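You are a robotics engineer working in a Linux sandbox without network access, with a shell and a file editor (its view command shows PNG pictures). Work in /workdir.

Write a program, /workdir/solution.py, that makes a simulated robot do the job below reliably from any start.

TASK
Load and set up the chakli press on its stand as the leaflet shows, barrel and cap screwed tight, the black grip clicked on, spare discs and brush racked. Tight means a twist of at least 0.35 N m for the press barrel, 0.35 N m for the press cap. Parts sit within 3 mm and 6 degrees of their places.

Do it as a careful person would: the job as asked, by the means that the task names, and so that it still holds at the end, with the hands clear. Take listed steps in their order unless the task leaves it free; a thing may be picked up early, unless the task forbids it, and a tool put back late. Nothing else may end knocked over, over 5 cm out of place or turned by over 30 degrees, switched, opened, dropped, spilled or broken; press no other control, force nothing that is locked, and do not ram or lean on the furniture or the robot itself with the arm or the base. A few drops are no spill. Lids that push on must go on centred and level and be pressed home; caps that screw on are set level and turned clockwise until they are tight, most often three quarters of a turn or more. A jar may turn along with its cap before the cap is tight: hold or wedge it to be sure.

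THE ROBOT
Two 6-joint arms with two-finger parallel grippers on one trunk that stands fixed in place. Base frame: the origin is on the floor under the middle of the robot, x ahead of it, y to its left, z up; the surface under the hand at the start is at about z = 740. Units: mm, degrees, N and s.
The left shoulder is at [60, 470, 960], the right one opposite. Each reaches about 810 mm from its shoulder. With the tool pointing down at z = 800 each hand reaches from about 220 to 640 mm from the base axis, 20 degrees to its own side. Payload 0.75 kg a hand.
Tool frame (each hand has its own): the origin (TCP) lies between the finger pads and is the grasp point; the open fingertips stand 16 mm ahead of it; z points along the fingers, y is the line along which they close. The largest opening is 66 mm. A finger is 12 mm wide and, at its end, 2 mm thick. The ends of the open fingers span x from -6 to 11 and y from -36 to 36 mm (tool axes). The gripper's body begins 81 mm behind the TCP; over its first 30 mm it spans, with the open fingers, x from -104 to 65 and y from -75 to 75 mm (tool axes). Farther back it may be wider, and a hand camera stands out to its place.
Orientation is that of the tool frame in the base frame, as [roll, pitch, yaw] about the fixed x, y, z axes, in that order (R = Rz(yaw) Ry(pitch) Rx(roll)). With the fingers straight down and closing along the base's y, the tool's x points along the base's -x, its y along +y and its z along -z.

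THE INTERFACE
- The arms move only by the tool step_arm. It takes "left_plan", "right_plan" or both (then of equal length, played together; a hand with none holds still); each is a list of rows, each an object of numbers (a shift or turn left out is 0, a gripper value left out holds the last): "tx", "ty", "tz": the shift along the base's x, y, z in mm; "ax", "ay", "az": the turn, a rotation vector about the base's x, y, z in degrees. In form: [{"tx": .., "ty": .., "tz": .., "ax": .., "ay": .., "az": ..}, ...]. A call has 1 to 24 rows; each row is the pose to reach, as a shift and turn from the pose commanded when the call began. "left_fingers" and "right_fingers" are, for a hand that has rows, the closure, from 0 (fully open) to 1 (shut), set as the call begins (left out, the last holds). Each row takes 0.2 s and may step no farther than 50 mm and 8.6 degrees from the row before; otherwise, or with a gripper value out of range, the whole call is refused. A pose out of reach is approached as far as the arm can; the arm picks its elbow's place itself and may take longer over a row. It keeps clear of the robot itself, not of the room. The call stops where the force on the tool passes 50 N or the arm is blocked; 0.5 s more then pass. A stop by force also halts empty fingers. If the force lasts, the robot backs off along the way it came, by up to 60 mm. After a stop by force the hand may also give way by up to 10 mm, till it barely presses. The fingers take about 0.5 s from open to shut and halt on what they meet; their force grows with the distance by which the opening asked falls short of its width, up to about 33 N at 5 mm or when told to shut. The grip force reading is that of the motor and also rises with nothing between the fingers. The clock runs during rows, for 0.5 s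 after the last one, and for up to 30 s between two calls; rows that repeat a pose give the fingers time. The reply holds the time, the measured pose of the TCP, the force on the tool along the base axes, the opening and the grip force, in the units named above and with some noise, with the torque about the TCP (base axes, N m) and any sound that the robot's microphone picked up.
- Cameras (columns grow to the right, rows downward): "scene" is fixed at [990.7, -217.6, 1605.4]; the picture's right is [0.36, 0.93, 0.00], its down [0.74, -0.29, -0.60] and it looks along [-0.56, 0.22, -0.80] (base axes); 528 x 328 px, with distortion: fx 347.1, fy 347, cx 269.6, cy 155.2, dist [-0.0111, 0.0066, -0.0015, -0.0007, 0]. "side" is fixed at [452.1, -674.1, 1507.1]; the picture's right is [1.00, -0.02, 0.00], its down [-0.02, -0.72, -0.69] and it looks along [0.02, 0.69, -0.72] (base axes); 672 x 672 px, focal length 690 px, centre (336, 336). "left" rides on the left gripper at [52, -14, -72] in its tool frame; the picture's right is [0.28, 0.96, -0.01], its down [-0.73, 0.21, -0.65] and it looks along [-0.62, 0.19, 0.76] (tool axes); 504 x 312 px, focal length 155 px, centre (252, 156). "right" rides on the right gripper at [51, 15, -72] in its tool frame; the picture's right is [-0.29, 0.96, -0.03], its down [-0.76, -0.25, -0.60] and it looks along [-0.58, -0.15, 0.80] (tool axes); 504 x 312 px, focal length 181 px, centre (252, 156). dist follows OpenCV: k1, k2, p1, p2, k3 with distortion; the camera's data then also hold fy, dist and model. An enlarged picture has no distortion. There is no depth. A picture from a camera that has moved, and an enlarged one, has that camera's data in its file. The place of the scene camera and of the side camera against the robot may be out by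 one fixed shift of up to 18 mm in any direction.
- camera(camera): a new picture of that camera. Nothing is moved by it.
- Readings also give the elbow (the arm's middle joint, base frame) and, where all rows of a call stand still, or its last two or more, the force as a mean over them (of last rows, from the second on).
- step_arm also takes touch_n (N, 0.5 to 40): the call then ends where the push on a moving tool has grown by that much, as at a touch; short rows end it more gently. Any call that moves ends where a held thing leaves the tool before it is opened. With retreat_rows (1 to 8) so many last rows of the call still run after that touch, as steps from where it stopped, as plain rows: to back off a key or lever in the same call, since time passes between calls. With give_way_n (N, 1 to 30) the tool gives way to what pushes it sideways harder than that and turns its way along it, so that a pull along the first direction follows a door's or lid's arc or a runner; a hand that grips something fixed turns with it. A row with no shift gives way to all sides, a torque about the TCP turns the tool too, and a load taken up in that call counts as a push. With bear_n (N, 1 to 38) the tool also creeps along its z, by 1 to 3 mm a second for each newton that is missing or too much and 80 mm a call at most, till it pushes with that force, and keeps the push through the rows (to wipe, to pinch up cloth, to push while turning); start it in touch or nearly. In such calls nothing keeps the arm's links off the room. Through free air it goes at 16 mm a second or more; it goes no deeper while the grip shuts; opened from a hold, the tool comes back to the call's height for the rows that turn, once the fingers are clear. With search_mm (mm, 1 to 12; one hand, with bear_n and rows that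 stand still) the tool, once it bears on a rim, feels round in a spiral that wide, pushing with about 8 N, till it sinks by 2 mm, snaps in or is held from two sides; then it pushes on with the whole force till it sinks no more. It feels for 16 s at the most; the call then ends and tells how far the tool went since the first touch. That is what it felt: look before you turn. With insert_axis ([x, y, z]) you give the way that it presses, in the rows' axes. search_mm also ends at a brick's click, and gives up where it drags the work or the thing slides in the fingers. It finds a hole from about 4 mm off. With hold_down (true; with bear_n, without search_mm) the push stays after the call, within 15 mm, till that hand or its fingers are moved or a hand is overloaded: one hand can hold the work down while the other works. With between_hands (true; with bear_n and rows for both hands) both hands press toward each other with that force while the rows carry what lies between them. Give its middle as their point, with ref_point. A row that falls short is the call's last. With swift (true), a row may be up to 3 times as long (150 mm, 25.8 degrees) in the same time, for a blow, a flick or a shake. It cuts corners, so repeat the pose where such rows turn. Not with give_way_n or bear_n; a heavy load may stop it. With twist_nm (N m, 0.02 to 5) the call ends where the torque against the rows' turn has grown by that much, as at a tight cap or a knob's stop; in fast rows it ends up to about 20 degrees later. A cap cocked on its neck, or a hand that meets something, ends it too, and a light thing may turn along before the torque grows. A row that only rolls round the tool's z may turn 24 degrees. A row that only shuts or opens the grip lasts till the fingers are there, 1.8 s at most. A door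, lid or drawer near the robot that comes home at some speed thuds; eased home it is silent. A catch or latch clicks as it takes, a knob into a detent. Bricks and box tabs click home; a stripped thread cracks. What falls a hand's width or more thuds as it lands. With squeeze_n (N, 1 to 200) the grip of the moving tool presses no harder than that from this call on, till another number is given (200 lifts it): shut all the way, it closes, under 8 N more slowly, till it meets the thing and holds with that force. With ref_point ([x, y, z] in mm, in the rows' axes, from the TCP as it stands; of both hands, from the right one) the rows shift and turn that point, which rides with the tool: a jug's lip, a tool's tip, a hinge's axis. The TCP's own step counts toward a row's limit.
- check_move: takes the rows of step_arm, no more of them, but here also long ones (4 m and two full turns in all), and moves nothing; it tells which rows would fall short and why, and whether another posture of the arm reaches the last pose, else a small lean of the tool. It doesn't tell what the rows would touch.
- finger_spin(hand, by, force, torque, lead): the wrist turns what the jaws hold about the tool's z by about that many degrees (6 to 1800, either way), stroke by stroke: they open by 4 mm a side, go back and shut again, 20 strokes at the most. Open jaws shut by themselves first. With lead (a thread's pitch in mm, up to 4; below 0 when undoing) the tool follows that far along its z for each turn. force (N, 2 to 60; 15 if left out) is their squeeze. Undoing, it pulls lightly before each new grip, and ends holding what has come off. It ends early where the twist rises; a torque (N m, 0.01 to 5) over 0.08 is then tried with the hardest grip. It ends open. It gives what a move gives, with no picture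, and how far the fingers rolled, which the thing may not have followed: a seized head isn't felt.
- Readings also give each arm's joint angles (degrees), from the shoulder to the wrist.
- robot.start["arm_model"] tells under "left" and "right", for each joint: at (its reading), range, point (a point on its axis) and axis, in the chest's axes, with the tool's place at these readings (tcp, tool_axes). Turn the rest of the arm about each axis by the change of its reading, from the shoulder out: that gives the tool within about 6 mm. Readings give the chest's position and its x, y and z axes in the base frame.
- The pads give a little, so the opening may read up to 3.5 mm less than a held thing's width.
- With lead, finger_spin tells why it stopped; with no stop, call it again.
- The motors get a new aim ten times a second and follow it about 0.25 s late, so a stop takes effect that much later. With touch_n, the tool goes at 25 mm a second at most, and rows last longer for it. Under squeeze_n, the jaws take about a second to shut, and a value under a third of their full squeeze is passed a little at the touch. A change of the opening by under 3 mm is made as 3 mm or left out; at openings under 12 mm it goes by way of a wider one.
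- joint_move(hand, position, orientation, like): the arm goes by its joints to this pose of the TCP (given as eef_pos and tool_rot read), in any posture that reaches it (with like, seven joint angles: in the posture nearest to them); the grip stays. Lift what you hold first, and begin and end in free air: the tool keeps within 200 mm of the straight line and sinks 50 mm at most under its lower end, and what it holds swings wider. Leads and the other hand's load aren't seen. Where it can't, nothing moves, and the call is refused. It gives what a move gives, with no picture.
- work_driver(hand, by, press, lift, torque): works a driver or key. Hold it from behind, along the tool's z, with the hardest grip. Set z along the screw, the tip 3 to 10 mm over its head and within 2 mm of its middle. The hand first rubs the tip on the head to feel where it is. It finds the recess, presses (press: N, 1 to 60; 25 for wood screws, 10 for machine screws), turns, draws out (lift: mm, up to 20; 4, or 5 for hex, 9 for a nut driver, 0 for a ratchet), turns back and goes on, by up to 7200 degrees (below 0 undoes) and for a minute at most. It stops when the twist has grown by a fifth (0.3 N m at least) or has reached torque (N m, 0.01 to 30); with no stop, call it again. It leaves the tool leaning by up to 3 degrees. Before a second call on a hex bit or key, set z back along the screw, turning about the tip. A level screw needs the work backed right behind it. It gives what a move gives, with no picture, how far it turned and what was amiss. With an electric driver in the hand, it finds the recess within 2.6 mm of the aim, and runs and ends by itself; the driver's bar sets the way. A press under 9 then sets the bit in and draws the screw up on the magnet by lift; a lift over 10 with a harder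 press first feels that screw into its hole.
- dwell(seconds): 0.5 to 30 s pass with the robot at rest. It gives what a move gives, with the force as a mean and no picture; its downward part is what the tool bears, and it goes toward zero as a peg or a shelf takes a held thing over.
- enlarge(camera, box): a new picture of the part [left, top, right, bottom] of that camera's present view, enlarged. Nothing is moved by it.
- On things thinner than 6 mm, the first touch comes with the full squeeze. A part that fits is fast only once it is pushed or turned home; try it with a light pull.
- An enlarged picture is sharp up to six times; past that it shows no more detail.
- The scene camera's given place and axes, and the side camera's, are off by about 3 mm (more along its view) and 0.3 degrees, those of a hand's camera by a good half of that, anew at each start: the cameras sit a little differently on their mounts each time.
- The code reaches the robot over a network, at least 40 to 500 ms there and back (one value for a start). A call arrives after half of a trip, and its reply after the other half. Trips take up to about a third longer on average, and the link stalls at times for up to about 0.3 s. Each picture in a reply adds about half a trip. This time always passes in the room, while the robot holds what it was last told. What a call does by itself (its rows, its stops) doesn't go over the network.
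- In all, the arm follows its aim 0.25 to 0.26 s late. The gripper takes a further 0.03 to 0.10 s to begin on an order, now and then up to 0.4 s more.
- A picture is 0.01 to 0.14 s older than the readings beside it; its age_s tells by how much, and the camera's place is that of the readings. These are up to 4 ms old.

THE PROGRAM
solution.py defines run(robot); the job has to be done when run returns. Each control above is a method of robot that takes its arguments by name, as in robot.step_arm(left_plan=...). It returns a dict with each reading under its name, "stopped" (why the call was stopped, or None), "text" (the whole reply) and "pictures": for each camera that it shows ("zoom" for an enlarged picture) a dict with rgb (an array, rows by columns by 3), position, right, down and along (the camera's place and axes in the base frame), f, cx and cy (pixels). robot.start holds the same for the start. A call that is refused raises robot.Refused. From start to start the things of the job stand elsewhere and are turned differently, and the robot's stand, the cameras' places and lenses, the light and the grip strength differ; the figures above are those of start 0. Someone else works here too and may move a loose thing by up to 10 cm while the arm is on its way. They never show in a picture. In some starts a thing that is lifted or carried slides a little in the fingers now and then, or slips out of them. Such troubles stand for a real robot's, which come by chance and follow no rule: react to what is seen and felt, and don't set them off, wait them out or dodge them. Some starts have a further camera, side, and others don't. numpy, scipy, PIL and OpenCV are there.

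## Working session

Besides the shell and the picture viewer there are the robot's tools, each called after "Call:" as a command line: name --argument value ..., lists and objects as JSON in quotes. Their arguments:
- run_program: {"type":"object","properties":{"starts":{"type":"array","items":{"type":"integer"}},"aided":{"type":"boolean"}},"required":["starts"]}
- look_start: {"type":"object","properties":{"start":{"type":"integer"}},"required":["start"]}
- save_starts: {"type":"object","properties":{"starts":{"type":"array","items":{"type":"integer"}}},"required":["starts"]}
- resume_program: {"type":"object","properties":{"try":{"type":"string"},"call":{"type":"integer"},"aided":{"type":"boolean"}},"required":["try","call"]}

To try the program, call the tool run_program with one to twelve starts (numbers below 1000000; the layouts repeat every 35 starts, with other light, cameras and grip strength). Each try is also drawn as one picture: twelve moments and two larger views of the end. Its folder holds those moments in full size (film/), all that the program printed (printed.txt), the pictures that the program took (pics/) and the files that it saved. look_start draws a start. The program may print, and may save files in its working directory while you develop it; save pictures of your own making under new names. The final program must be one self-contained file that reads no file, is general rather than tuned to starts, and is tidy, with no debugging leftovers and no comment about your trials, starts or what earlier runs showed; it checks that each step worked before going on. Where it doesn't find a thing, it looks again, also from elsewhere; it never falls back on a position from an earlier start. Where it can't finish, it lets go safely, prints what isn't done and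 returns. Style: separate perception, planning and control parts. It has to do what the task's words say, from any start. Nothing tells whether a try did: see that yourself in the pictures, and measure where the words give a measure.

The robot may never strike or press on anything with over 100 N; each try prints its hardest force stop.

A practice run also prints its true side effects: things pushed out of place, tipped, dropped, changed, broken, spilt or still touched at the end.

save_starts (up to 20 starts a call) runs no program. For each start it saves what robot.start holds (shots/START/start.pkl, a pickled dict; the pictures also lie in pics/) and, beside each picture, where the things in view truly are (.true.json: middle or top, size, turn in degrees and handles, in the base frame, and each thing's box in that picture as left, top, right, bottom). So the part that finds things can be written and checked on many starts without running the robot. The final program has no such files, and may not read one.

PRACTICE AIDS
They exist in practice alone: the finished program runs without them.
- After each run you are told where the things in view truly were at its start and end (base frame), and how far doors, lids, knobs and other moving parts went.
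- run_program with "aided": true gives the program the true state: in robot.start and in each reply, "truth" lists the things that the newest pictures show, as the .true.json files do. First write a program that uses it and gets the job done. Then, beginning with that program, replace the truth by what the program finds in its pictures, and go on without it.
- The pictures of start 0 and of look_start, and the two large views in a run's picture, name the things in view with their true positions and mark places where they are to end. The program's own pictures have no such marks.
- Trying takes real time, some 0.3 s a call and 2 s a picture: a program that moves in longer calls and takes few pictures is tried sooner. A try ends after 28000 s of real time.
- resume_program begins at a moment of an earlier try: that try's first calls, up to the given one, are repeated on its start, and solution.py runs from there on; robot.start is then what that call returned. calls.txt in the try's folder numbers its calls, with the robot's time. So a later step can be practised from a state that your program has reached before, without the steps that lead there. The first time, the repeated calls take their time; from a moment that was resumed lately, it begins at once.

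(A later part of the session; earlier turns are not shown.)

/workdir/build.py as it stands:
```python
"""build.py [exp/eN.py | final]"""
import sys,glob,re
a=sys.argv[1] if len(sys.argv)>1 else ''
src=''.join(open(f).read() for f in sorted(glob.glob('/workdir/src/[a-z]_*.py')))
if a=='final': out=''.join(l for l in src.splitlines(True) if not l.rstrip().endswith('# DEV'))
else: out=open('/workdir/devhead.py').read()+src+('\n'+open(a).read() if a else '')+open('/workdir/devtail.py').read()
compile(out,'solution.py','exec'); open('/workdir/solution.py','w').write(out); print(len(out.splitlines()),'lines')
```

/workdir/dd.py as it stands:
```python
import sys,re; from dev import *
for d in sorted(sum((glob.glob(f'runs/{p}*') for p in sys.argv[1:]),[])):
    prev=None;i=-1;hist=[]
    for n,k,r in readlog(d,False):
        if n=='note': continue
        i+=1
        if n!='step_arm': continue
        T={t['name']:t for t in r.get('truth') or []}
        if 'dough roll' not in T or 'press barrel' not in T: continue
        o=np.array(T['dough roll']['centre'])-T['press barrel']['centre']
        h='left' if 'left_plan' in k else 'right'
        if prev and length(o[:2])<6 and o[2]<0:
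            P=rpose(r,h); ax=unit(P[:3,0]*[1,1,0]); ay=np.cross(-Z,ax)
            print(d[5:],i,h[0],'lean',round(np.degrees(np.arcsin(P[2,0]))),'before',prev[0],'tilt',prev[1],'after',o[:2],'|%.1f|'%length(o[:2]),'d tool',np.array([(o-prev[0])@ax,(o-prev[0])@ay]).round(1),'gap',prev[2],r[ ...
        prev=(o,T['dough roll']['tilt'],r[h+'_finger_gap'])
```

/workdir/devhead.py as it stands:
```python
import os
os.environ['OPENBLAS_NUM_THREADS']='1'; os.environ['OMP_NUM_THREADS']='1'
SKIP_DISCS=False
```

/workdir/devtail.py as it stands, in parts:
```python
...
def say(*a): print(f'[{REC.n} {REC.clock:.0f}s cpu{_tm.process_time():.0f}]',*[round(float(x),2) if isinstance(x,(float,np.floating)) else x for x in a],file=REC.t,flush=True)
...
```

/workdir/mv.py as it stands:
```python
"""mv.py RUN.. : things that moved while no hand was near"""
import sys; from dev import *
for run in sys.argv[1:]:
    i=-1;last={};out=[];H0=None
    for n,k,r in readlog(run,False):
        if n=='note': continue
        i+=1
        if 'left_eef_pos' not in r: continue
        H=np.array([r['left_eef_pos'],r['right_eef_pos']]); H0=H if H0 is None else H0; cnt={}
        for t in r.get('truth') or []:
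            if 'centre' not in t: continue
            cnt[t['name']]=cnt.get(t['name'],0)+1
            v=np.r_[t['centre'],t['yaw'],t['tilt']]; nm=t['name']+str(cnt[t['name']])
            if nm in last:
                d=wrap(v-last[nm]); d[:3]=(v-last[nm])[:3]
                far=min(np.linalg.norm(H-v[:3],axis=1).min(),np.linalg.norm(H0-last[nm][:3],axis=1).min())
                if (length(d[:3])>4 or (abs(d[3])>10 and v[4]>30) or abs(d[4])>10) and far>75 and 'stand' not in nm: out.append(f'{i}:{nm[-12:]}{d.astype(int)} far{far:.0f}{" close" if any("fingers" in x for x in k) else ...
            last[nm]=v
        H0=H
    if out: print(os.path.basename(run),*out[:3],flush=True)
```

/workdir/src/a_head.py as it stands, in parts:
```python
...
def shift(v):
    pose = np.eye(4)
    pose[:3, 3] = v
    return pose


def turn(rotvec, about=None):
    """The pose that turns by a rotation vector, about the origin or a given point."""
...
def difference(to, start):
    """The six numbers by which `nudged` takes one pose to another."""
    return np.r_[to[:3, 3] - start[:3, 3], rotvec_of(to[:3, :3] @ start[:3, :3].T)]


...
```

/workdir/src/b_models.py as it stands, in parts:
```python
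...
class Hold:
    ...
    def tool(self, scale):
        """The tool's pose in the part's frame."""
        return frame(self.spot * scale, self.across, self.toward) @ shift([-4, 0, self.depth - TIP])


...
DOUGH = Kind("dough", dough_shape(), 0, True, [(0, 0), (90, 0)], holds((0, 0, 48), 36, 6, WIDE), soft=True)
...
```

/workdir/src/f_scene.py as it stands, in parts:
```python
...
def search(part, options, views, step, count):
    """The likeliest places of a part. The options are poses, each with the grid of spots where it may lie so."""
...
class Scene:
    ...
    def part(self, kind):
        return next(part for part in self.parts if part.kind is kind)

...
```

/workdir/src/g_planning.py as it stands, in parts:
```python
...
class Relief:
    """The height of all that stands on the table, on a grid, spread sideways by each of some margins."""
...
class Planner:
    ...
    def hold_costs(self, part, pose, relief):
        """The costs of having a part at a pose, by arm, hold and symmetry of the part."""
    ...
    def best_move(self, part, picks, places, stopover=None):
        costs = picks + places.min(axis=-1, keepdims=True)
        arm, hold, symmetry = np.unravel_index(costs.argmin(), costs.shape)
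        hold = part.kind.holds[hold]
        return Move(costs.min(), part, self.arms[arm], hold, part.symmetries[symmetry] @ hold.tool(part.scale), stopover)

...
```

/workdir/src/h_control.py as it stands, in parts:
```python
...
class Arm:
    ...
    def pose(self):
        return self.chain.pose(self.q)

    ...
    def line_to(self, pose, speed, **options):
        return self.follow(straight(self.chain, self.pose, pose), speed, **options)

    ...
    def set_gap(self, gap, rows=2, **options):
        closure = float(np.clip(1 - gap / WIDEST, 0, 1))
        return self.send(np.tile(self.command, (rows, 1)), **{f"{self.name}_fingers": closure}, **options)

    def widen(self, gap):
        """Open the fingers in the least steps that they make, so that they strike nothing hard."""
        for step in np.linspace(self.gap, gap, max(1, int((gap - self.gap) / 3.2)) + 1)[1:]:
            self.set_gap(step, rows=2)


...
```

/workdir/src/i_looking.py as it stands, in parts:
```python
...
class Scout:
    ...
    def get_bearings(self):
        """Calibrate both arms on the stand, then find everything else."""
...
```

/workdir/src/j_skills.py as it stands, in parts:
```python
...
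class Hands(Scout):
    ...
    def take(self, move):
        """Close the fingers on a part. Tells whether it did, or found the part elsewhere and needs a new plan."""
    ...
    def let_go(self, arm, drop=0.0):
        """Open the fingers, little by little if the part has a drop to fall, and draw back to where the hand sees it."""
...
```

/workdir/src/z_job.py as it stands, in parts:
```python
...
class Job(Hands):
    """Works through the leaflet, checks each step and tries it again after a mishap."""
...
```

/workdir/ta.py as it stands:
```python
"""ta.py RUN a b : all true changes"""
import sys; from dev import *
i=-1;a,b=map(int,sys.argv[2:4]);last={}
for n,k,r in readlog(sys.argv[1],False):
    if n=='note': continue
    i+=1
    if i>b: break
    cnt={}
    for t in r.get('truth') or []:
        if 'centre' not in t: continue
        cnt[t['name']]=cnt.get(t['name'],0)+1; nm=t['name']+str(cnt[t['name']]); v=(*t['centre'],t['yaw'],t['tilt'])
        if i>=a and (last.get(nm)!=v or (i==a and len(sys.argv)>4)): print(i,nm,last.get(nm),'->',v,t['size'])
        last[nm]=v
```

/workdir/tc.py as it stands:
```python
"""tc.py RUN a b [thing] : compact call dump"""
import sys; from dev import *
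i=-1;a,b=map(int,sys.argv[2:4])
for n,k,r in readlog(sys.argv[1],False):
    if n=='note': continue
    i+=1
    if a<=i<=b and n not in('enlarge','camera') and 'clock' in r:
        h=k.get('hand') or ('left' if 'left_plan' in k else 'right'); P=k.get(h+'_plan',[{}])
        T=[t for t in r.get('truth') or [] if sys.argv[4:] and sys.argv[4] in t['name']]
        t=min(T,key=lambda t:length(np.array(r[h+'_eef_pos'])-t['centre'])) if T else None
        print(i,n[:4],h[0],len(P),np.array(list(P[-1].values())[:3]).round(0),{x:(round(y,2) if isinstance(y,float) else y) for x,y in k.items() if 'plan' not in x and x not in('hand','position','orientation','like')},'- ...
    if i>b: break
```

```bash
cd /workdir && cat > exp/dr.py <<'EOF'
def work(self):
    self.get_bearings(); part=self.scene.part(DOUGH); rng=np.random.default_rng(int(abs(self.arms[0].measured.sum())*1e4))
    def true():
        t=[t for t in REC.last['truth'] if 'dough' in t['name']][0]; return np.r_[t['centre'],t['tilt']]
    for block in range(3):
        relief=Relief(self.scene,part); costs=self.planner.hold_costs(part,part.pose,relief)
        costs=costs+rng.uniform(0,2.5,costs.shape[:2])[...,None]
        move=self.planner.best_move(part,costs,np.zeros(1))
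        if not self.take(move): continue
        arm=move.arm; tool=part.pose@move.grasp; t0=true(); width=move.hold.width*part.scale
        for n in range(24):
            kind='ABCDEF'[n%6]
            up=shift(Z*50)@tool@turn(X*rng.normal()*0.4)@turn(Y*rng.normal()*0.4)
            arm.line_to(shift(Z*4)@up,60); arm.line_to(up,15); a=true(); g=arm.gap
            if kind in 'CDF': arm.set_gap(0,rows=4,squeeze_n=1.5)
            g1=arm.gap; b=true()
            if kind in 'AC': arm.widen(width+1)
            if kind in 'BD': arm.set_gap(width+20,rows=3,squeeze_n=200)
            if kind in 'EF': arm.set_gap(width+20,rows=3)
            arm.set_gap(width+20,rows=3); c=true()
            say('DROP',json.dumps([kind,g,g1,a.tolist(),b.tolist(),c.tolist(),arm.pose[:3,:3].round(4).tolist(),difference(arm.pose,tool)[3:].round(2).tolist()]))
            if min(c[3],180-c[3])>10: arm.load=None; return
            arm.line_to(shift((c-t0)[:3]*[1,1,0])@tool,50); arm.set_gap(0,rows=4,squeeze_n=4)
        arm.line_to(shift(Z*4)@tool,30); arm.line_to(tool,15); self.let_go(arm)
Job.work=work
import json
EOF
python build.py exp/dr.py
```

```text
2787 lines
```

Call:
run_program --starts '[2,8,15,0,25,6]' --aided true

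```text
start 2: the program ran to its end; ended at 1304 s after 639 calls; force stops 0; side effects: none; picture: runs/039_start2/film.png
truly, at the start (base frame, mm): press stand middle [503.0, 11.0, 772.0], turned -75.0 degrees; steel press disc middle [439.0, -303.0, 783.0], turned 97.0 degrees; steel press disc middle [469.0, -300.0, 783.0], turned 97.0 degrees; steel press disc middle [498.0, -296.0, 783.0], turned 97.0 degrees; steel press disc middle [527.0, -293.0, 783.0], turned 97.0 degrees; steel press disc middle [557.0, -289.0, 783.0], turned 97.0 degrees; steel press disc middle [586.0, -286.0, 783.0], turned 97.0 degrees; six sided press ring middle [534.0, 209.0, 771.0], turned 0.0 degrees; brass star disc middle [390.0, -221.0, 771.0], turned 82.0 degrees; dough roll middle [452.0, 305.0, 791.0], turned -38.0 degrees; press plunger middle [427.0, 474.0, 761.0], turned 55.0 degrees; steel wing grip middle [335.0, 267.0, 773.0], turned -95.0 degrees; blue disc brush middle [543.0, -181.0, 803.0], turned 61.0 degrees; press barrel middle [551.0, 358.0, 788.0], turned 67.0 degrees; press cap middle [420.0, 217.0, 776.0], turned 43.0 degrees; black palm grip middle [347.0, -54.0, 763.0], turned -108.0 degrees
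truly, at the end (base frame, mm): press stand middle [503.0, 11.0, 772.0], turned -75.0 degrees; steel press disc middle [439.0, -303.0, 783.0], turned 97.0 degrees; steel press disc middle [469.0, -300.0, 783.0], turned 97.0 degrees; steel press disc middle [498.0, -296.0, 783.0], turned 97.0 degrees; steel press disc middle [527.0, -293.0, 783.0], turned 97.0 degrees; steel press disc middle [557.0, -289.0, 783.0], turned 97.0 degrees; steel press disc middle [586.0, -286.0, 783.0], turned 97.0 degrees; six sided press ring middle [534.0, 209.0, 771.0], turned 0.0 degrees; brass star disc middle [390.0, -221.0, 771.0], turned 82.0 degrees; dough roll middle [452.0, 305.0, 791.0], turned -31.0 degrees; press plunger middle [427.0, 474.0, 761.0], turned 55.0 degrees; steel wing grip middle [335.0, 267.0, 773.0], turned -95.0 degrees; blue disc brush middle [543.0, -181.0, 803.0], turned 61.0 degrees; press barrel middle [548.0, 359.0, 788.0], turned 130.0 degrees; press cap middle [420.0, 217.0, 776.0], turned 43.0 degrees; black palm grip middle [347.0, -54.0, 763.0], turned -108.0 degrees

start 8: the program ran to its end; ended at 1076 s after 512 calls; force stops 0; side effects: none; picture: runs/039_start8/film.png
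truly, at the start (base frame, mm): press stand middle [430.0, -9.0, 760.0], turned 97.0 degrees; steel press disc middle [486.0, -306.0, 772.0], turned 97.0 degrees; steel press disc middle [517.0, -302.0, 772.0], turned 97.0 degrees; steel press disc middle [548.0, -299.0, 772.0], turned 97.0 degrees; steel press disc middle [579.0, -295.0, 772.0], turned 97.0 degrees; steel press disc middle [610.0, -291.0, 772.0], turned 97.0 degrees; steel press disc middle [640.0, -288.0, 772.0], turned 97.0 degrees; six sided press ring middle [545.0, 168.0, 757.0], turned 145.0 degrees; brass star disc middle [437.0, -213.0, 759.0], turned 95.0 degrees; dough roll middle [358.0, 338.0, 778.0], turned -106.0 degrees; press plunger middle [427.0, 146.0, 793.0], turned -111.0 degrees; steel wing grip middle [377.0, 237.0, 758.0], turned 85.0 degrees; blue disc brush middle [588.0, -190.0, 793.0], turned 14.0 degrees; press barrel middle [511.0, 281.0, 775.0], turned -171.0 degrees; press cap middle [467.0, 197.0, 762.0], turned -59.0 degrees; black palm grip middle [493.0, -195.0, 763.0], turned -41.0 degrees
truly, at the end (base frame, mm): press stand middle [430.0, -9.0, 760.0], turned 97.0 degrees; steel press disc middle [486.0, -306.0, 772.0], turned 97.0 degrees; steel press disc middle [517.0, -302.0, 772.0], turned 97.0 degrees; steel press disc middle [548.0, -299.0, 772.0], turned 97.0 degrees; steel press disc middle [579.0, -295.0, 772.0], turned 97.0 degrees; steel press disc middle [610.0, -291.0, 772.0], turned 97.0 degrees; steel press disc middle [640.0, -288.0, 772.0], turned 97.0 degrees; six sided press ring middle [545.0, 168.0, 757.0], turned 145.0 degrees; brass star disc middle [437.0, -213.0, 759.0], turned 95.0 degrees; dough roll middle [403.0, 359.0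, 766.0], turned -64.0 degrees; press plunger middle [427.0, 146.0, 793.0], turned -111.0 degrees; steel wing grip middle [377.0, 237.0, 758.0], turned 85.0 degrees; blue disc brush middle [588.0, -190.0, 793.0], turned 14.0 degrees; press barrel middle [512.0, 278.0, 775.0], turned -109.0 degrees; press cap middle [467.0, 197.0, 762.0], turned -59.0 degrees; black palm grip middle [493.0, -195.0, 763.0], turned -41.0 degrees

start 15: the program ran to its end; ended at 274 s after 140 calls; force stops 0; side effects: none; picture: runs/039_start15/film.png
truly, at the start (base frame, mm): press stand middle [555.0, -115.0, 756.0], turned -1.0 degrees; steel press disc middle [427.0, -414.0, 767.0], turned 97.0 degrees; steel press disc middle [476.0, -394.0, 768.0], turned 98.0 degrees; steel press disc middle [506.0, -390.0, 768.0], turned 98.0 degrees; steel press disc middle [537.0, -386.0, 768.0], turned 98.0 degrees; steel press disc middle [568.0, -381.0, 768.0], turned 98.0 degrees; steel press disc middle [618.0, -360.0, 767.0], turned 103.0 degrees; six sided press ring middle [583.0, 154.0, 754.0], turned -3.0 degrees; brass star disc middle [394.0, -311.0, 755.0], turned 107.0 degrees; dough roll middle [382.0, 312.0, 774.0], turned 62.0 degrees; press plunger middle [650.0, 292.0, 777.0], turned 3.0 degrees; steel wing grip middle [379.0, 199.0, 756.0], turned 114.0 degrees; blue disc brush middle [570.0, -284.0, 788.0], turned -69.0 degrees; press barrel middle [574.0, 311.0, 772.0], turned 94.0 degrees; press cap middle [568.0, 18.0, 746.0], turned -82.0 degrees; black palm grip middle [471.0, -303.0, 758.0], turned 108.0 degrees
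truly, at the end (base frame, mm): press stand middle [555.0, -115.0, 756.0], turned -1.0 degrees; steel press disc middle [427.0, -414.0, 767.0], turned 97.0 degrees; steel press disc middle [476.0, -394.0, 768.0], turned 98.0 degrees; steel press disc middle [506.0, -390.0, 768.0], turned 98.0 degrees; steel press disc middle [537.0, -386.0, 768.0], turned 98.0 degrees; steel press disc middle [568.0, -381.0, 768.0], turned 98.0 degrees; steel press disc middle [618.0, -360.0, 767.0], turned 103.0 degrees; six sided press ring middle [583.0, 154.0, 754.0], turned -3.0 degrees; brass star disc middle [394.0, -311.0, 755.0], turned 107.0 degrees; dough roll middle [375.0, 357.0, 750.0], turned 9.0 degrees; press plunger middle [650.0, 292.0, 777.0], turned 3.0 degrees; steel wing grip middle [379.0, 199.0, 756.0], turned 114.0 degrees; blue disc brush middle [570.0, -284.0, 788.0], turned -69.0 degrees; press barrel middle [579.0, 311.0, 772.0], turned 27.0 degrees; press cap middle [568.0, 18.0, 746.0], turned -82.0 degrees; black palm grip middle [471.0, -303.0, 758.0], turned 108.0 degrees

start 0: the program ran to its end; ended at 1211 s after 644 calls; force stops 0; side effects: none; picture: runs/039_start0/film.png
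truly, at the start (base frame, mm): press stand middle [443.0, -49.0, 763.0], turned 11.0 degrees; steel press disc middle [485.0, -364.0, 775.0], turned 92.0 degrees; steel press disc middle [515.0, -362.0, 775.0], turned 92.0 degrees; steel press disc middle [545.0, -361.0, 775.0], turned 92.0 degrees; steel press disc middle [576.0, -360.0, 775.0], turned 92.0 degrees; steel press disc middle [606.0, -359.0, 775.0], turned 92.0 degrees; steel press disc middle [636.0, -357.0, 775.0], turned 92.0 degrees; six sided press ring middle [536.0, 157.0, 760.0], turned 96.0 degrees; brass star disc middle [442.0, -271.0, 762.0], turned 55.0 degrees; dough roll middle [409.0, 297.0, 781.0], turned 97.0 degrees; press plunger middle [484.0, 222.0, 796.0], turned 31.0 degrees; steel wing grip middle [357.0, 193.0, 762.0], turned -91.0 degrees; blue disc brush middle [615.0, -284.0, 795.0], turned 88.0 degrees; press barrel middle [619.0, 381.0, 767.0], turned 29.0 degrees; press cap middle [480.0, 110.0, 765.0], turned 47.0 degrees; black palm grip middle [547.0, -250.0, 766.0], turned 60.0 degrees
truly, at the end (base frame, mm): press stand middle [443.0, -49.0, 763.0], turned 11.0 degrees; steel press disc middle [485.0, -364.0, 775.0], turned 92.0 degrees; steel press disc middle [515.0, -362.0, 775.0], turned 92.0 degrees; steel press disc middle [545.0, -361.0, 775.0], turned 92.0 degrees; steel press disc middle [576.0, -360.0, 775.0], turned 92.0 degrees; steel press disc middle [606.0, -359.0, 775.0], turned 92.0 degrees; steel press disc middle [636.0, -357.0, 775.0], turned 92.0 degrees; six sided press ring middle [536.0, 157.0, 760.0], turned 96.0 degrees; brass star disc middle [442.0, -271.0, 762.0], turned 55.0 degrees; dough roll middle [408.0, 298.0, 781.0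], turned 96.0 degrees; press plunger middle [484.0, 222.0, 796.0], turned 31.0 degrees; steel wing grip middle [357.0, 193.0, 762.0], turned -91.0 degrees; blue disc brush middle [615.0, -284.0, 795.0], turned 88.0 degrees; press barrel middle [619.0, 381.0, 767.0], turned 29.0 degrees; press cap middle [480.0, 110.0, 765.0], turned 47.0 degrees; black palm grip middle [547.0, -250.0, 766.0], turned 60.0 degrees

start 25: the program ran to its end; ended at 497 s after 253 calls; force stops 0; side effects: none; picture: runs/039_start25/film.png
truly, at the start (base frame, mm): press stand middle [559.0, -128.0, 756.0], turned -92.0 degrees; steel press disc middle [436.0, -409.0, 767.0], turned 81.0 degrees; steel press disc middle [466.0, -414.0, 767.0], turned 81.0 degrees; steel press disc middle [496.0, -419.0, 767.0], turned 81.0 degrees; steel press disc middle [526.0, -424.0, 767.0], turned 81.0 degrees; steel press disc middle [556.0, -429.0, 767.0], turned 81.0 degrees; steel press disc middle [586.0, -434.0, 767.0], turned 81.0 degrees; six sided press ring middle [608.0, 156.0, 754.0], turned 104.0 degrees; brass star disc middle [414.0, -305.0, 755.0], turned 67.0 degrees; dough roll middle [499.0, 172.0, 774.0], turned 97.0 degrees; press plunger middle [431.0, 280.0, 789.0], turned -68.0 degrees; steel wing grip middle [412.0, 163.0, 756.0], turned 111.0 degrees; blue disc brush middle [582.0, -362.0, 788.0], turned -90.0 degrees; press barrel middle [598.0, 280.0, 772.0], turned 14.0 degrees; press cap middle [524.0, 113.0, 759.0], turned -68.0 degrees; black palm grip middle [392.0, -148.0, 746.0], turned 146.0 degrees
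truly, at the end (base frame, mm): press stand middle [559.0, -128.0, 756.0], turned -92.0 degrees; steel press disc middle [436.0, -409.0, 767.0], turned 81.0 degrees; steel press disc middle [466.0, -414.0, 767.0], turned 81.0 degrees; steel press disc middle [496.0, -419.0, 767.0], turned 81.0 degrees; steel press disc middle [526.0, -424.0, 767.0], turned 81.0 degrees; steel press disc middle [556.0, -429.0, 767.0], turned 81.0 degrees; steel press disc middle [586.0, -434.0, 767.0], turned 81.0 degrees; six sided press ring middle [608.0, 156.0, 754.0], turned 104.0 degrees; brass star disc middle [414.0, -305.0, 755.0], turned 67.0 degrees; dough roll middle [467.0, 209.0, 763.0], turned 41.0 degrees; press plunger middle [431.0, 280.0, 789.0], turned -68.0 degrees; steel wing grip middle [412.0, 163.0, 756.0], turned 111.0 degrees; blue disc brush middle [582.0, -362.0, 788.0], turned -90.0 degrees; press barrel middle [598.0, 277.0, 772.0], turned -48.0 degrees; press cap middle [524.0, 113.0, 759.0], turned -68.0 degrees; black palm grip middle [392.0, -148.0, 746.0], turned 146.0 degrees

start 6: the program ran to its end; ended at 699 s after 366 calls; force stops 0; side effects: none; picture: runs/039_start6/film.png
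truly, at the start (base frame, mm): press stand middle [453.0, -16.0, 770.0], turned 174.0 degrees; steel press disc middle [429.0, -342.0, 781.0], turned 91.0 degrees; steel press disc middle [459.0, -342.0, 781.0], turned 91.0 degrees; steel press disc middle [489.0, -342.0, 781.0], turned 91.0 degrees; steel press disc middle [520.0, -341.0, 781.0], turned 91.0 degrees; steel press disc middle [550.0, -341.0, 781.0], turned 91.0 degrees; steel press disc middle [580.0, -341.0, 781.0], turned 91.0 degrees; six sided press ring middle [521.0, 161.0, 767.0], turned 144.0 degrees; brass star disc middle [385.0, -252.0, 769.0], turned 84.0 degrees; dough roll middle [335.0, 320.0, 787.0], turned -152.0 degrees; press plunger middle [464.0, 294.0, 803.0], turned -46.0 degrees; steel wing grip middle [352.0, 227.0, 769.0], turned -81.0 degrees; blue disc brush middle [564.0, -247.0, 802.0], turned 120.0 degrees; press barrel middle [591.0, 293.0, 782.0], turned -39.0 degrees; press cap middle [437.0, 157.0, 772.0], turned -143.0 degrees; black palm grip middle [459.0, -225.0, 772.0], turned -83.0 degrees
truly, at the end (base frame, mm): press stand middle [453.0, -16.0, 770.0], turned 174.0 degrees; steel press disc middle [429.0, -342.0, 781.0], turned 91.0 degrees; steel press disc middle [459.0, -342.0, 781.0], turned 91.0 degrees; steel press disc middle [489.0, -342.0, 781.0], turned 91.0 degrees; steel press disc middle [520.0, -341.0, 781.0], turned 91.0 degrees; steel press disc middle [550.0, -341.0, 781.0], turned 91.0 degrees; steel press disc middle [580.0, -341.0, 781.0], turned 91.0 degrees; six sided press ring middle [521.0, 161.0, 767.0], turned 144.0 degrees; brass star disc middle [385.0, -252.0, 769.0], turned 84.0 degrees; dough roll middle [335.0,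 321.0, 787.0], turned -138.0 degrees; press plunger middle [464.0, 294.0, 803.0], turned -46.0 degrees; steel wing grip middle [352.0, 227.0, 769.0], turned -81.0 degrees; blue disc brush middle [564.0, -247.0, 802.0], turned 120.0 degrees; press barrel middle [592.0, 293.0, 781.0], turned -40.0 degrees; press cap middle [437.0, 157.0, 772.0], turned -143.0 degrees; black palm grip middle [459.0, -225.0, 772.0], turned -83.0 degrees
Stopped, because the left arm was stopped: stopped in row 8 (left hand): the held thing left the tool; the commanded pose is now the measured one. Not done: the whole job.
```

```bash
cd /workdir && cat > exp/drs.py <<'EOF'
import json,glob,re,sys,numpy as np
np.set_printoptions(precision=2,suppress=True,linewidth=170)
R=[]
for f in sorted(glob.glob(f'/workdir/runs/{sys.argv[1]}*/log.txt')):
    line=[]
    for l in open(f):
        if 'DROP' in l:
            k,g,g1,a,b,c,T,tilt=json.loads(l.split('DROP ')[1]); T=np.array(T); a,b,c=map(np.array,(a,b,c))
            ay=T[:,1]*[1,1,0]; ay/=np.linalg.norm(ay); ax=np.cross(ay,[0,0,-1]); d=(c-a)[:3]
            R.append((k,d@ax,d@ay,g,g1,(b-a)[2],np.dot(tilt,ax),np.dot(tilt,ay),np.degrees(np.arcsin(T[2,0])),a[3],c[3]))
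            line.append(f"{k}{np.hypot(*d[:2]):.0f}"+(f"(lean{R[-1][8]:.0f} tilt{a[3]:.0f} g{g})" if len(line)%24==0 else ''))
    print(f.split('/')[-2],*line)
for k in sorted({r[0] for r in R}):
    X=np.array([r[1:] for r in R if r[0]==k]); ok=np.hypot(X[:,0],X[:,1])<12; D=np.hypot(X[:,0],X[:,1])
    print(k,len(X),'fell',(~ok).sum(),'mean',X[ok,:2].mean(0),'sd',X[ok,:2].std(0),'>2:',(D>2).mean().round(2),'>2.7',(D>2.7).mean().round(2),'gap',X[:,2:5].mean(0))
X=np.array([r[1:] for r in R]); X=X[np.hypot(X[:,0],X[:,1])<12]
print(np.linalg.lstsq(np.c_[X[:,5:7],np.ones(len(X))],X[:,:2],rcond=None)[0].T)
EOF
python exp/drs.py 039
```

```text
039_start0 A1(lean20 tilt0 g31.1) B1 C1 D0 E0 F0 A0 B0 C1 D0 E0 F1 A0 B2 C9 D0 E0 F1 A2 B2 C1 D1 E0 F1 A1(lean-21 tilt0 g30.4) B4 C0 D1 E0 F1 A1 B1 C0 D1 E0 F1 A1 B1 C1 D0 E1 F1 A0 B0 C0 D2 E1 F1 A0(lean10 tilt0 g30.8) B1 C2 D0 E1 F1 A1 B1 C1 D1 E0 F2 A0 B1 C1 D1 E1 F1 A1 B2 C1 D2 E1 F0
039_start15 A1(lean-20 tilt0 g32.0) B0 C45
039_start2 A3(lean10 tilt1 g30.1) B2 C4 D0 E0 F2 A7 B0 C4 D0 E0 F1 A2 B0 C0 D1 E1 F1 A1 B1 C0 D1 E9 F1 A0(lean-20 tilt1 g30.6) B1 C0 D2 E0 F1 A0 B1 C0 D0 E0 F0 A0 B3 C1 D2 E2 F1 A1 B0 C0 D1 E1 F1 A1(lean10 tilt0 g30.1) B1 C2 D1 E0 F1 A0 B1 C1 D2 E0 F0 A0 B0 C0 D0 E1 F0 A1 B0 C1 D1 E1 F3
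039_start25 A0(lean20 tilt0 g32.0) B0 C0 D0 E1 F1 A3 B2 C1 D3 E0 F0 A1 B0 C0 D1 E3 F48
039_start6 A0(lean-0 tilt0 g30.4) B0 C1 D0 E0 F1 A1 B0 C0 D1 E0 F1 A0 B0 C0 D4 E0 F1 A0 B0 C1 D1 E0 F1 A1(lean-20 tilt1 g32.6) B1 C0 D0 E1 F1 A0 B0 C0 D0
039_start8 A0(lean20 tilt0 g32.4) B0 C0 D1 E0 F0 A1 B0 C0 D0 E0 F0 A1 B1 C0 D1 E0 F1 A1 B1 C0 D0 E1 F1 A0(lean30 tilt1 g33.1) B1 C1 D1 E1 F0 A1 B0 C1 D0 E0 F2 A0 B0 C1 D1 E0 F0 A0 B0 C0 D0 E1 F1 A0(lean0 tilt0 g31.9) B1 C0 D2 E1 F1 A48
A 44 fell 1 mean [ 0.05 -0.1 ] sd [1.36 0.72] >2: 0.14 >2.7 0.09 gap [31.2 31.2  0. ]
B 43 fell 0 mean [ 0.02 -0.22] sd [1.06 0.66] >2: 0.14 >2.7 0.05 gap [31.27 31.27  0.  ]
C 43 fell 1 mean [ 0.1  -0.22] sd [1.6  0.75] >2: 0.09 >2.7 0.09 gap [31.12 31.52 -0.72]
D 42 fell 0 mean [0.42 0.16] sd [0.92 0.78] >2: 0.12 >2.7 0.05 gap [31.09 31.51 -0.74]
E 41 fell 0 mean [-0.38  0.11] sd [1.54 0.6 ] >2: 0.07 >2.7 0.05 gap [31.24 31.24  0.  ]
F 41 fell 1 mean [-0.06  0.13] sd [0.87 0.75] >2: 0.12 >2.7 0.05 gap [31.17 31.57 -0.56]
[[ 0.23  1.8  -0.06]
 [-0.76  0.06 -0.03]]
```

```bash
cd /workdir && cat >> exp/drs.py <<'EOF'
for r in R:
    if np.hypot(r[1],r[2])>2.6: print(r[0],np.array(r[1:]))
T=np.hypot(X[:,5],X[:,6]); D=np.hypot(X[:,0],X[:,1])
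for lo,hi in ((0,.25),(.25,.45),(.45,.7),(.7,1),(1,9)): m=(T>=lo)&(T<hi); print(lo,hi,m.sum(),np.median(D[m]),D[m].mean().round(2),(D[m]>2.6).mean().round(2))
for t in (0,1,2): m=X[:,8]==t; print('true tilt',t,m.sum(),D[m].mean().round(2),(D[m]>2.6).mean().round(2))
EOF
python exp/drs.py 039 | tail -28
```

```text
E 41 fell 0 mean [-0.38  0.11] sd [1.54 0.6 ] >2: 0.07 >2.7 0.05 gap [31.24 31.24  0.  ]
F 41 fell 1 mean [-0.06  0.13] sd [0.87 0.75] >2: 0.12 >2.7 0.05 gap [31.17 31.57 -0.56]
[[ 0.23  1.8  -0.06]
 [-0.76  0.06 -0.03]]
C [ 8.44 -1.3  30.8  31.5  -1.    0.43  0.95 20.95  1.    0.  ]
B [  3.79  -1.63  30.4   30.4    0.     0.02   0.98 -19.02   1.     0.  ]
C [ 39.05 -21.46  31.2   32.     0.     0.34   0.89 -19.11   1.    90.  ]
A [-2.55 -1.22 30.1  30.1   0.    0.47 -0.28  9.72  1.    0.  ]
C [ 0.89 -3.5  31.8  31.8   0.    0.08  0.14 10.14  0.    0.  ]
A [ 7.27 -0.45 30.2  30.2   0.    0.1   0.95 10.95  1.    0.  ]
C [-4.1   0.39 30.1  30.7  -1.   -0.04 -0.37  9.63  0.    0.  ]
E [-9.15  1.1  29.8  29.8   0.   -0.45 -0.46  9.54  1.    0.  ]
B [ -2.93  -1.19  30.2   30.2    0.     0.18  -0.49 -20.49   1.     0.  ]
F [-1.21  2.55 30.2  30.2  -1.   -1.08  0.01 10.01  1.    0.  ]
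A [-1.93 -2.3  31.   31.    0.    0.18 -0.18 19.83  1.    0.  ]
D [ 1.93  2.29 31.5  31.8   0.   -0.23  0.38 20.38  0.    0.  ]
E [-2.94  1.17 32.   32.    0.   -0.29 -0.51 19.48  0.    0.  ]
F [  8.   -46.83  33.2   33.2    0.     1.47  -0.03  19.96   1.    90.  ]
D [ 3.6   0.24 30.8  31.3  -2.   -0.19  0.78  0.77  0.    0.  ]
A [-34.3   34.05  33.4   33.4    0.    -0.78  -0.54  -0.55   1.    90.  ]
0 0.25 43 0.0 0.6 0.02
0.25 0.45 76 0.9999999999999999 0.69 0.04
0.45 0.7 79 0.9999999999999999 0.91 0.05
0.7 1 43 1.0 1.16 0.07
1 9 10 1.0 1.78 0.2
true tilt 0 136 0.68 0.04
true tilt 1 114 1.09 0.07
true tilt 2 1 1.0 0.0
```

```bash
cd /workdir && python dd.py 030 031 035 036 037 038 > /tmp/dd.txt; python - <<'EOF'
import re,numpy as np
for l in open('/tmp/dd.txt'):
    run,n=l.split()[:2]; L=[x for x in open(f'/workdir/runs/{run}/log.txt') if x[0]=='[' and int(x[1:].split()[0])<=int(n)]
    c=[x for x in L if 'closed dough' in x][-1]; h=[x for x in L if 'held dough' in x][-1]; s=[x for x in L if 'settle' in x][-1]
    f=lambda x,k=-1:np.array(re.findall(r'\[([^\[\]]*)\]',x)[k].split(),float).round(1)
    d=f(l)
    print('**' if np.hypot(*d)>1.6 else '  ',run,re.search(r'lean \S+',l)[0],re.search(r'tilt \S+',l)[0],'d',d,'closed y',f(c)[1],'held rot y',f(h)[1],'settle rot',f(s)[3:5])
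EOF
```

```text
   030_start13 lean -18 tilt 1 d [0. 0.] closed y -0.6 held rot y -0.1 settle rot [-0.2 -0. ]
   030_start14 lean -2 tilt 0 d [0. 0.] closed y -0.2 held rot y 0.0 settle rot [0. 0.]
   030_start17 lean 50 tilt 179 d [0. 0.] closed y 0.1 held rot y -0.1 settle rot [-0.4  0. ]
   030_start20 lean 0 tilt 0 d [0.9 0.5] closed y -0.3 held rot y -0.2 settle rot [0.2 0.1]
   030_start22 lean 35 tilt 1 d [0. 0.] closed y -0.9 held rot y 0.9 settle rot [0. 0.]
   030_start23 lean -26 tilt 0 d [0. 0.] closed y -0.8 held rot y 0.0 settle rot [0.1 0. ]
   030_start5 lean 0 tilt 0 d [-0.7  0.7] closed y 0.3 held rot y -0.0 settle rot [-0. -0.]
   030_start7 lean 18 tilt 1 d [0. 0.] closed y -0.4 held rot y -0.4 settle rot [0.2 0.1]
   030_start8 lean -21 tilt 0 d [-0.2  1. ] closed y 0.5 held rot y 0.1 settle rot [0.2 0.1]
   031_start24 lean 22 tilt 0 d [0. 0.] closed y -0.4 held rot y 0.2 settle rot [-0.2 -0.2]
   031_start26 lean 1 tilt 0 d [0. 0.] closed y -0.4 held rot y -0.4 settle rot [0.1 0.2]
   031_start27 lean 1 tilt 0 d [0. 0.] closed y 0.2 held rot y -0.2 settle rot [ 0.1 -0.1]
   031_start28 lean 28 tilt 1 d [-1.  1.] closed y 0.4 held rot y 0.6 settle rot [ 0.2 -0. ]
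** 031_start35 lean 26 tilt 2 d [-0.6  1.9] closed y -0.0 held rot y 0.4 settle rot [0.1 0.1]
   031_start39 lean -19 tilt 0 d [0. 0.] closed y 0.2 held rot y -0.5 settle rot [-0.1  0.1]
   031_start40 lean 0 tilt 0 d [0. 0.] closed y -0.6 held rot y 0.1 settle rot [0.  0.1]
** 031_start50 lean 30 tilt 1 d [-0.4  2.8] closed y 0.3 held rot y -0.1 settle rot [ 0.1 -0.2]
   031_start58 lean -26 tilt 0 d [0. 0.] closed y -0.3 held rot y 0.3 settle rot [-0.3 -0. ]
** 031_start60 lean -18 tilt 0 d [-2.2 -2.2] closed y 0.4 held rot y -0.1 settle rot [-0.1 -0.1]
   031_start67 lean -9 tilt 0 d [0. 0.] closed y 0.8 held rot y -0.0 settle rot [-0.2 -0.1]
   035_start102 lean -8 tilt 0 d [-0.9  1.1] closed y 0.7 held rot y -0.2 settle rot [-0.1 -0.1]
   035_start11 lean -8 tilt 0 d [0. 0.] closed y 0.1 held rot y -0.8 settle rot [-0.2  0.1]
   035_start29 lean 21 tilt 0 d [0. 0.] closed y -0.2 held rot y 0.5 settle rot [-0.1  0. ]
   035_start30 lean 9 tilt 0 d [0. 0.] closed y 0.2 held rot y 0.6 settle rot [ 0.1 -0.2]
   035_start31 lean -18 tilt 0 d [0. 0.] closed y 0.2 held rot y -0.2 settle rot [0. 0.]
   035_start34 lean -20 tilt 0 d [-0.7 -0.7] closed y -0.2 held rot y 0.3 settle rot [ 0. -0.]
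   035_start39 lean -18 tilt 1 d [-0.7 -0.7] closed y 1.0 held rot y -0.0 settle rot [-0.2 -0. ]
   035_start71 lean -22 tilt 0 d [0. 0.] closed y -0.8 held rot y -0.1 settle rot [ 0.2 -0. ]
   035_start88 lean 1 tilt 0 d [0. 0.] closed y 0.3 held rot y -0.1 settle rot [0. 0.]
   035_start95 lean -28 tilt 0 d [0. 0.] closed y 0.4 held rot y 0.0 settle rot [0.  0.2]
   036_start2 lean -9 tilt 0 d [0.8 0.5] closed y 0.3 held rot y -0.6 settle rot [-0.   0.1]
   036_start22 lean 36 tilt 0 d [0. 0.] closed y -0.7 held rot y 0.2 settle rot [ 0.  -0.2]
   036_start33 lean 12 tilt 1 d [1.  0.1] closed y -0.5 held rot y -0.1 settle rot [0.1 0.2]
   037_start12 lean -10 tilt 0 d [0. 0.] closed y -0.3 held rot y -0.5 settle rot [0.1 0. ]
   037_start22 lean 37 tilt 0 d [0. 1.] closed y -0.8 held rot y -0.1 settle rot [-0.2 -0.1]
   037_start33 lean 12 tilt 1 d [-0.1  1. ] closed y -0.2 held rot y -0.1 settle rot [-0.1 -0. ]
** 038_start0 lean 29 tilt 0 d [1.3 1.5] closed y 0.3 held rot y -0.0 settle rot [ 0.1 -0. ]
   038_start10 lean 0 tilt 0 d [ 1.4 -0.3] closed y 0.0 held rot y -0.2 settle rot [0.3 0.2]
   038_start13 lean -30 tilt 180 d [0. 0.] closed y -0.0 held rot y -0.5 settle rot [ 0.  -0.1]
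   038_start15 lean 30 tilt 0 d [0.6 0.8] closed y 0.1 held rot y -0.2 settle rot [-0.1 -0. ]
   038_start17 lean 50 tilt 180 d [0. 0.] closed y 0.3 held rot y -0.4 settle rot [0.1 0.3]
** 038_start2 lean -9 tilt 0 d [ 0.8 -3.1] closed y -0.0 held rot y -0.2 settle rot [ 0.2 -0. ]
   038_start21 lean 1 tilt 0 d [ 0.6 -0.8] closed y -0.4 held rot y -0.3 settle rot [0.1 0.1]
   038_start22 lean 32 tilt 1 d [-0. -1.] closed y -0.6 held rot y 4.1 settle rot [-0.1 -0. ]
   038_start23 lean 46 tilt 0 d [0. 0.] closed y -0.8 held rot y -0.2 settle rot [ 0.  -0.1]
   038_start28 lean 33 tilt 0 d [0. 0.] closed y 0.0 held rot y -0.4 settle rot [-0.1 -0. ]
   038_start5 lean -1 tilt 0 d [0. 0.] closed y -0.2 held rot y -0.1 settle rot [0.1 0. ]
** 038_start8 lean -39 tilt 179 d [-2.2 -1.8] closed y -0.2 held rot y -0.2 settle rot [-0.  -0.1]
```

```bash
cd /workdir; ls runs | grep -E "start(3|38|73)$"; for r in $(ls runs | grep -E "^03.*start(3|38)$"); do echo $r; python ta.py $r 1 2000 | grep barrel | head -12; tail -4 runs/$r/log.txt | cut -c1-150; done
```

```text
005_start3
028_start3
031_start38
031_start38
294 press barrel1 (548.0, 356.0, 773.0, 30.0, 90) -> (627.0, 399.0, 764.0, -165.0, 87) [56.0, 56.0, 89.0]
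295 press barrel1 (627.0, 399.0, 764.0, -165.0, 87) -> (832.0, 460.0, 763.0, -176.0, 86) [56.0, 56.0, 89.0]
296 press barrel1 (832.0, 460.0, 763.0, -176.0, 86) -> (916.0, 455.0, 763.0, -8.0, 86) [56.0, 56.0, 89.0]
[371 717s cpu32] SITS star disc [  0.4  -29.97  -0.97] [-0.5 -0.2 -0.1] 0.04
[371 717s cpu32] STEP barrel 3.35 left [ 0.  0. 81.] [-0.41  0.   -0.91] False [ -12.   46.  105.   89.   63. -138.]
[375 729s cpu32]   see barrel 0.14 680 [-3.99 -6.17  4.92] [-1.22 -0.7  -1.15]
[452 866s cpu52] END mem 207
```

```bash
cd /workdir && ./lg 031_start38 284 298 | cut -c1-150; python tc.py 031_start38 286 298 barrel | cut -c1-200; ./ovs 031_start38 f00 f11; python - <<'EOF'
import glob,subprocess
EOF
python mv.py $(ls -d runs/035_* runs/031_* runs/039_*) 2>/dev/null | cut -c1-200
```

```text
284 see spare disc 0.9 322 [0.3 1.08 -0.7] [0.0 0.0 -0.0]
284 SITS spare disc [69.15 46.2 8.2] [-0.4 -0.0 -0.8] 0.19
284 STEP ring 0.69 left [0. 0. 14.] [0. 0.1 -0.9] False [28. 54. 58. 7. 63. 125.]
289 see ring 0.87 727 [1.0 -0.2 0.7] [0.4 -0.0 0.1]
291 see ring 0.88 715 [-0.2 0.5 -1.2] [0.5 0.0 0.0]
291 see ring 0.88 1445 [0.0 -0.2 0.5] [-0.0 -0.0 -0.0]
292 settle [0.18 -0.2 0.4 0.2 -0.1 -0.2]
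294 closed ring gap 57.8 of 58.43 [-0.8 0.7 0.1 -0. -0.3 0.0]
297 held ring 0.86 662 57.8 [-0.0 0.0 -0.1] [0.2 -0.4 -0.0]
297 lookout [-31.86 20.8 -19.3]
286 join l 1 [] {} -> [337.5, 580.4, 999.0] F [5.7, 2.3, 1.2] gap 37.7 0.0  ([548.0, 356.0, 773.0], 30.0, 90)
287 step l 17 [ 218. -391. -144.] {} -> [552.7, 192.1, 852.5] F [-3.5, 2.2, 0.8] gap 37.7 0.0  ([548.0, 356.0, 773.0], 30.0, 90)
288 step l 2 [0. 0. 0.] {'left_fingers': 0.0, 'squeeze_n': 200} -> [552.7, 192.1, 852.5] F [-6.4, 3.6, -0.7] gap 66.0 0.1  ([548.0, 356.0, 773.0], 30.0, 90)
290 step l 7 [ -1.  -4. -47.] {} -> [553.5, 187.6, 809.6] F [2.1, -0.2, 2.6] gap 66.0 0.1  ([548.0, 356.0, 773.0], 30.0, 90)
292 step l 7 [  3.  -5. -20.] {} -> [553.2, 184.6, 785.9] F [-3.9, 2.3, 1.1] gap 66.0 0.1  ([548.0, 356.0, 773.0], 30.0, 90)
293 step l 7 [ -1.   3. -16.] {} -> [552.0, 185.4, 772.2] F [-3.0, 0.6, 2.1] gap 66.0 0.1  ([548.0, 356.0, 773.0], 30.0, 90)
294 step l 4 [0. 0. 0.] {'left_fingers': 1.0, 'squeeze_n': 200} -> [552.2, 185.3, 772.0] F [-0.2, 0.6, 3.7] gap 57.8 30.8  ([627.0, 399.0, 764.0], -165.0, 87)
295 step l 4 [ 5. -2. 52.] {} -> [550.6, 187.1, 800.0] F [0.0, -0.6, -6.7] gap 57.8 30.5  ([832.0, 460.0, 763.0], -176.0, 86)
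296 step l 13 [-147. -130.  -26.] {} -> [413.2, 53.8, 799.7] F [0.6, -1.4, 2.0] gap 57.8 31.1  ([916.0, 455.0, 763.0], -8.0, 86)
298 step l 2 [ 4. -6. 28.] {} -> [412.6, 54.2, 804.9] F [-1.0, -0.2, -6.4] gap 57.8 30.9  ([916.0, 455.0, 763.0], -8.0, 86)
031_start24 296:ress barrel1[  4   0   0 -48   0] far180
031_start26 798:k palm grip1[ 41 -42   0   5   0] far108
031_start27 302:ress barrel1[-3  0  0 63  0] far88 close 416: press disc5[-3  3  0 -2 -3] far120 416: press disc6[-3  3  0 -2 -4] far132
031_start35 658:press cap1[-8 -3  0  0  0] far129 close
031_start38 294:ress barrel1[ 79  43  -9 165  -3] far171 close 295:ress barrel1[205  61  -1 -11  -1] far227 296:ress barrel1[ 84  -5   0 168   0] far394
031_start39 291:ress barrel1[  3   0   0 -51   0] far178 567: press ring1[-1  0 37  1  0] far126 567:s star disc1[-1  1 37  0  0] far128
031_start40 339:ress barrel1[ 0 -3  0 57  0] far170 close
031_start50 339: press ring1[-45  62   0  -1   0] far91 485: press disc1[ 2  4 -1 -2  0] far137
031_start60 350:ress barrel1[ 0  3  0 60  0] far120 527: press disc2[ 1 -4  0 -5 -4] far122 527: press disc3[ 1 -4  0 -4 -2] far112
031_start67 313:ress barrel1[  0  -1   0 -22   0] far188 close 314:ress barrel1[  0  -2   0 -39   0] far186 446:press cap1[-3  4  0 -1  0] far89 close
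035_start29 296:ress barrel1[-6  1  0 58 -1] far233 close 297:ress barrel1[  1   0   0 -11   0] far237
035_start30 411:ress barrel1[-3 -1  0 64  0] far109 close 578:dough roll1[97  3  0  1  0] far108 627: press disc6[-4 -1 -1 -2 -4] far120
035_start31 305:ress barrel1[ -1  -3   0 -62   0] far170 close
035_start34 313:ress barrel1[  1   4   0 -61   0] far181 close
035_start39 292:ress barrel1[  3   0   0 -51   0] far179 338: press disc2[ 5 -2  0 -2  0] far85 close 338: press disc6[ 8 -2  0 -1  0] far87 close
035_start71 295:ress barrel1[-2 -3  0 55  0] far208 close
035_start88 305:ress barrel1[ 0 -3  0 61  0] far164 close
035_start95 140:k palm grip1[46 73  0  4  0] far88 478:ress barrel1[  1  -3   0 -55   0] far117 close 608: press disc1[  8 -14   0  -9   0] far135
039_start15 123:ress barrel1[  5   0   0 -62   0] far193
039_start2 135:ress barrel1[-3  1  0 63  0] far108 close
039_start25 135:ress barrel1[  0  -3   0 -62   0] far147 close
039_start8 126:ress barrel1[ 1 -3  0 62  0] far159 close
```

View /workdir/v/a.jpg

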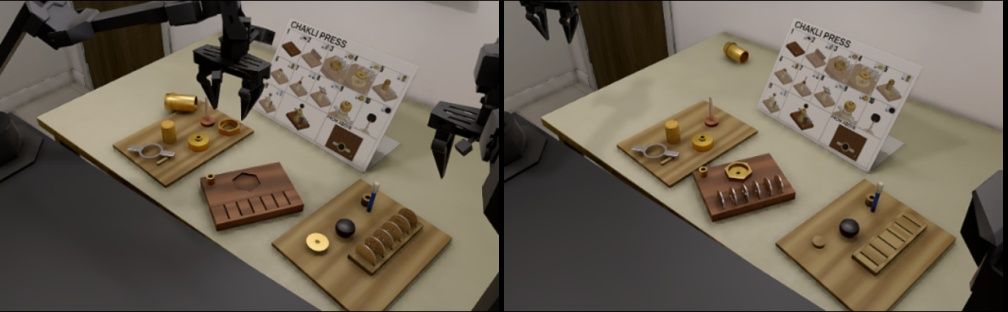

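```bash
cd /workdir && python build.py && python lint.py && (cat exp/layouts | timeout 550 xargs -P2 -n8 python exp/p2.py | cut -c1-170)
```

```text
2760 lines
0 22 3s
0 12 drag(-40,-10,0)6>1 4s
0 33 drag(-20,-50,0)11>2 4s
0 25 blaR0~ drag(-170,40,0)70>3 winL6 8s
0 1 drag(-80,-30,0)50>2 barL12~ 6s
0 32 staL6 drag(-90,-30,0)39>1 barL7 6s
0 10 drag(-140,-60,0)26>1 dR4~ dR5~ 5s
0 8 staR6 drag(-50,-20,0)60>14 dR11 barL7 bruR4~ 5s
0 13 drag(-70,50,0)12>1 4s
0 9 staL6 drag(-130,-40,0)87>1 4s
0 15 drag(-140,30,0)79>11 capL4~ drag(0,30,0)11>7 5s
0 17 drag(-100,0,0)56>5 bruR3~ 4s
0 0 drag(-30,0,0)17>8 dR12 rinL6 barL7 winL6 6s
0 11 drag(-110,20,0)10>0 5s
0 2 blaR0~ drag(-140,-30,0)94>1 6s
0 14 blaL0~ drag(-160,-10,0)90>1 7s
0 18 drag(-50,10,0)41>12 barL9~ bruR4~ 6s
0 7 drag(-70,40,0)10>1 barL6 5s
0 19 drag(-90,10,0)29>2 5s
0 20 staL6 drag(-150,10,0)77>1 dR4~ 5s
0 21 drag(-130,-60,0)50>5 dR3~ dR5~ dR5~ 5s
0 3 drag(0,40,0)21>6 bruR6 4s
0 4 staR6 drag(-160,-20,0)122>1 barL6 bruR6 5s
0 5 drag(-60,-50,0)37>11 barL6 7s
0 6 drag(-70,20,0)41>2 5s
```

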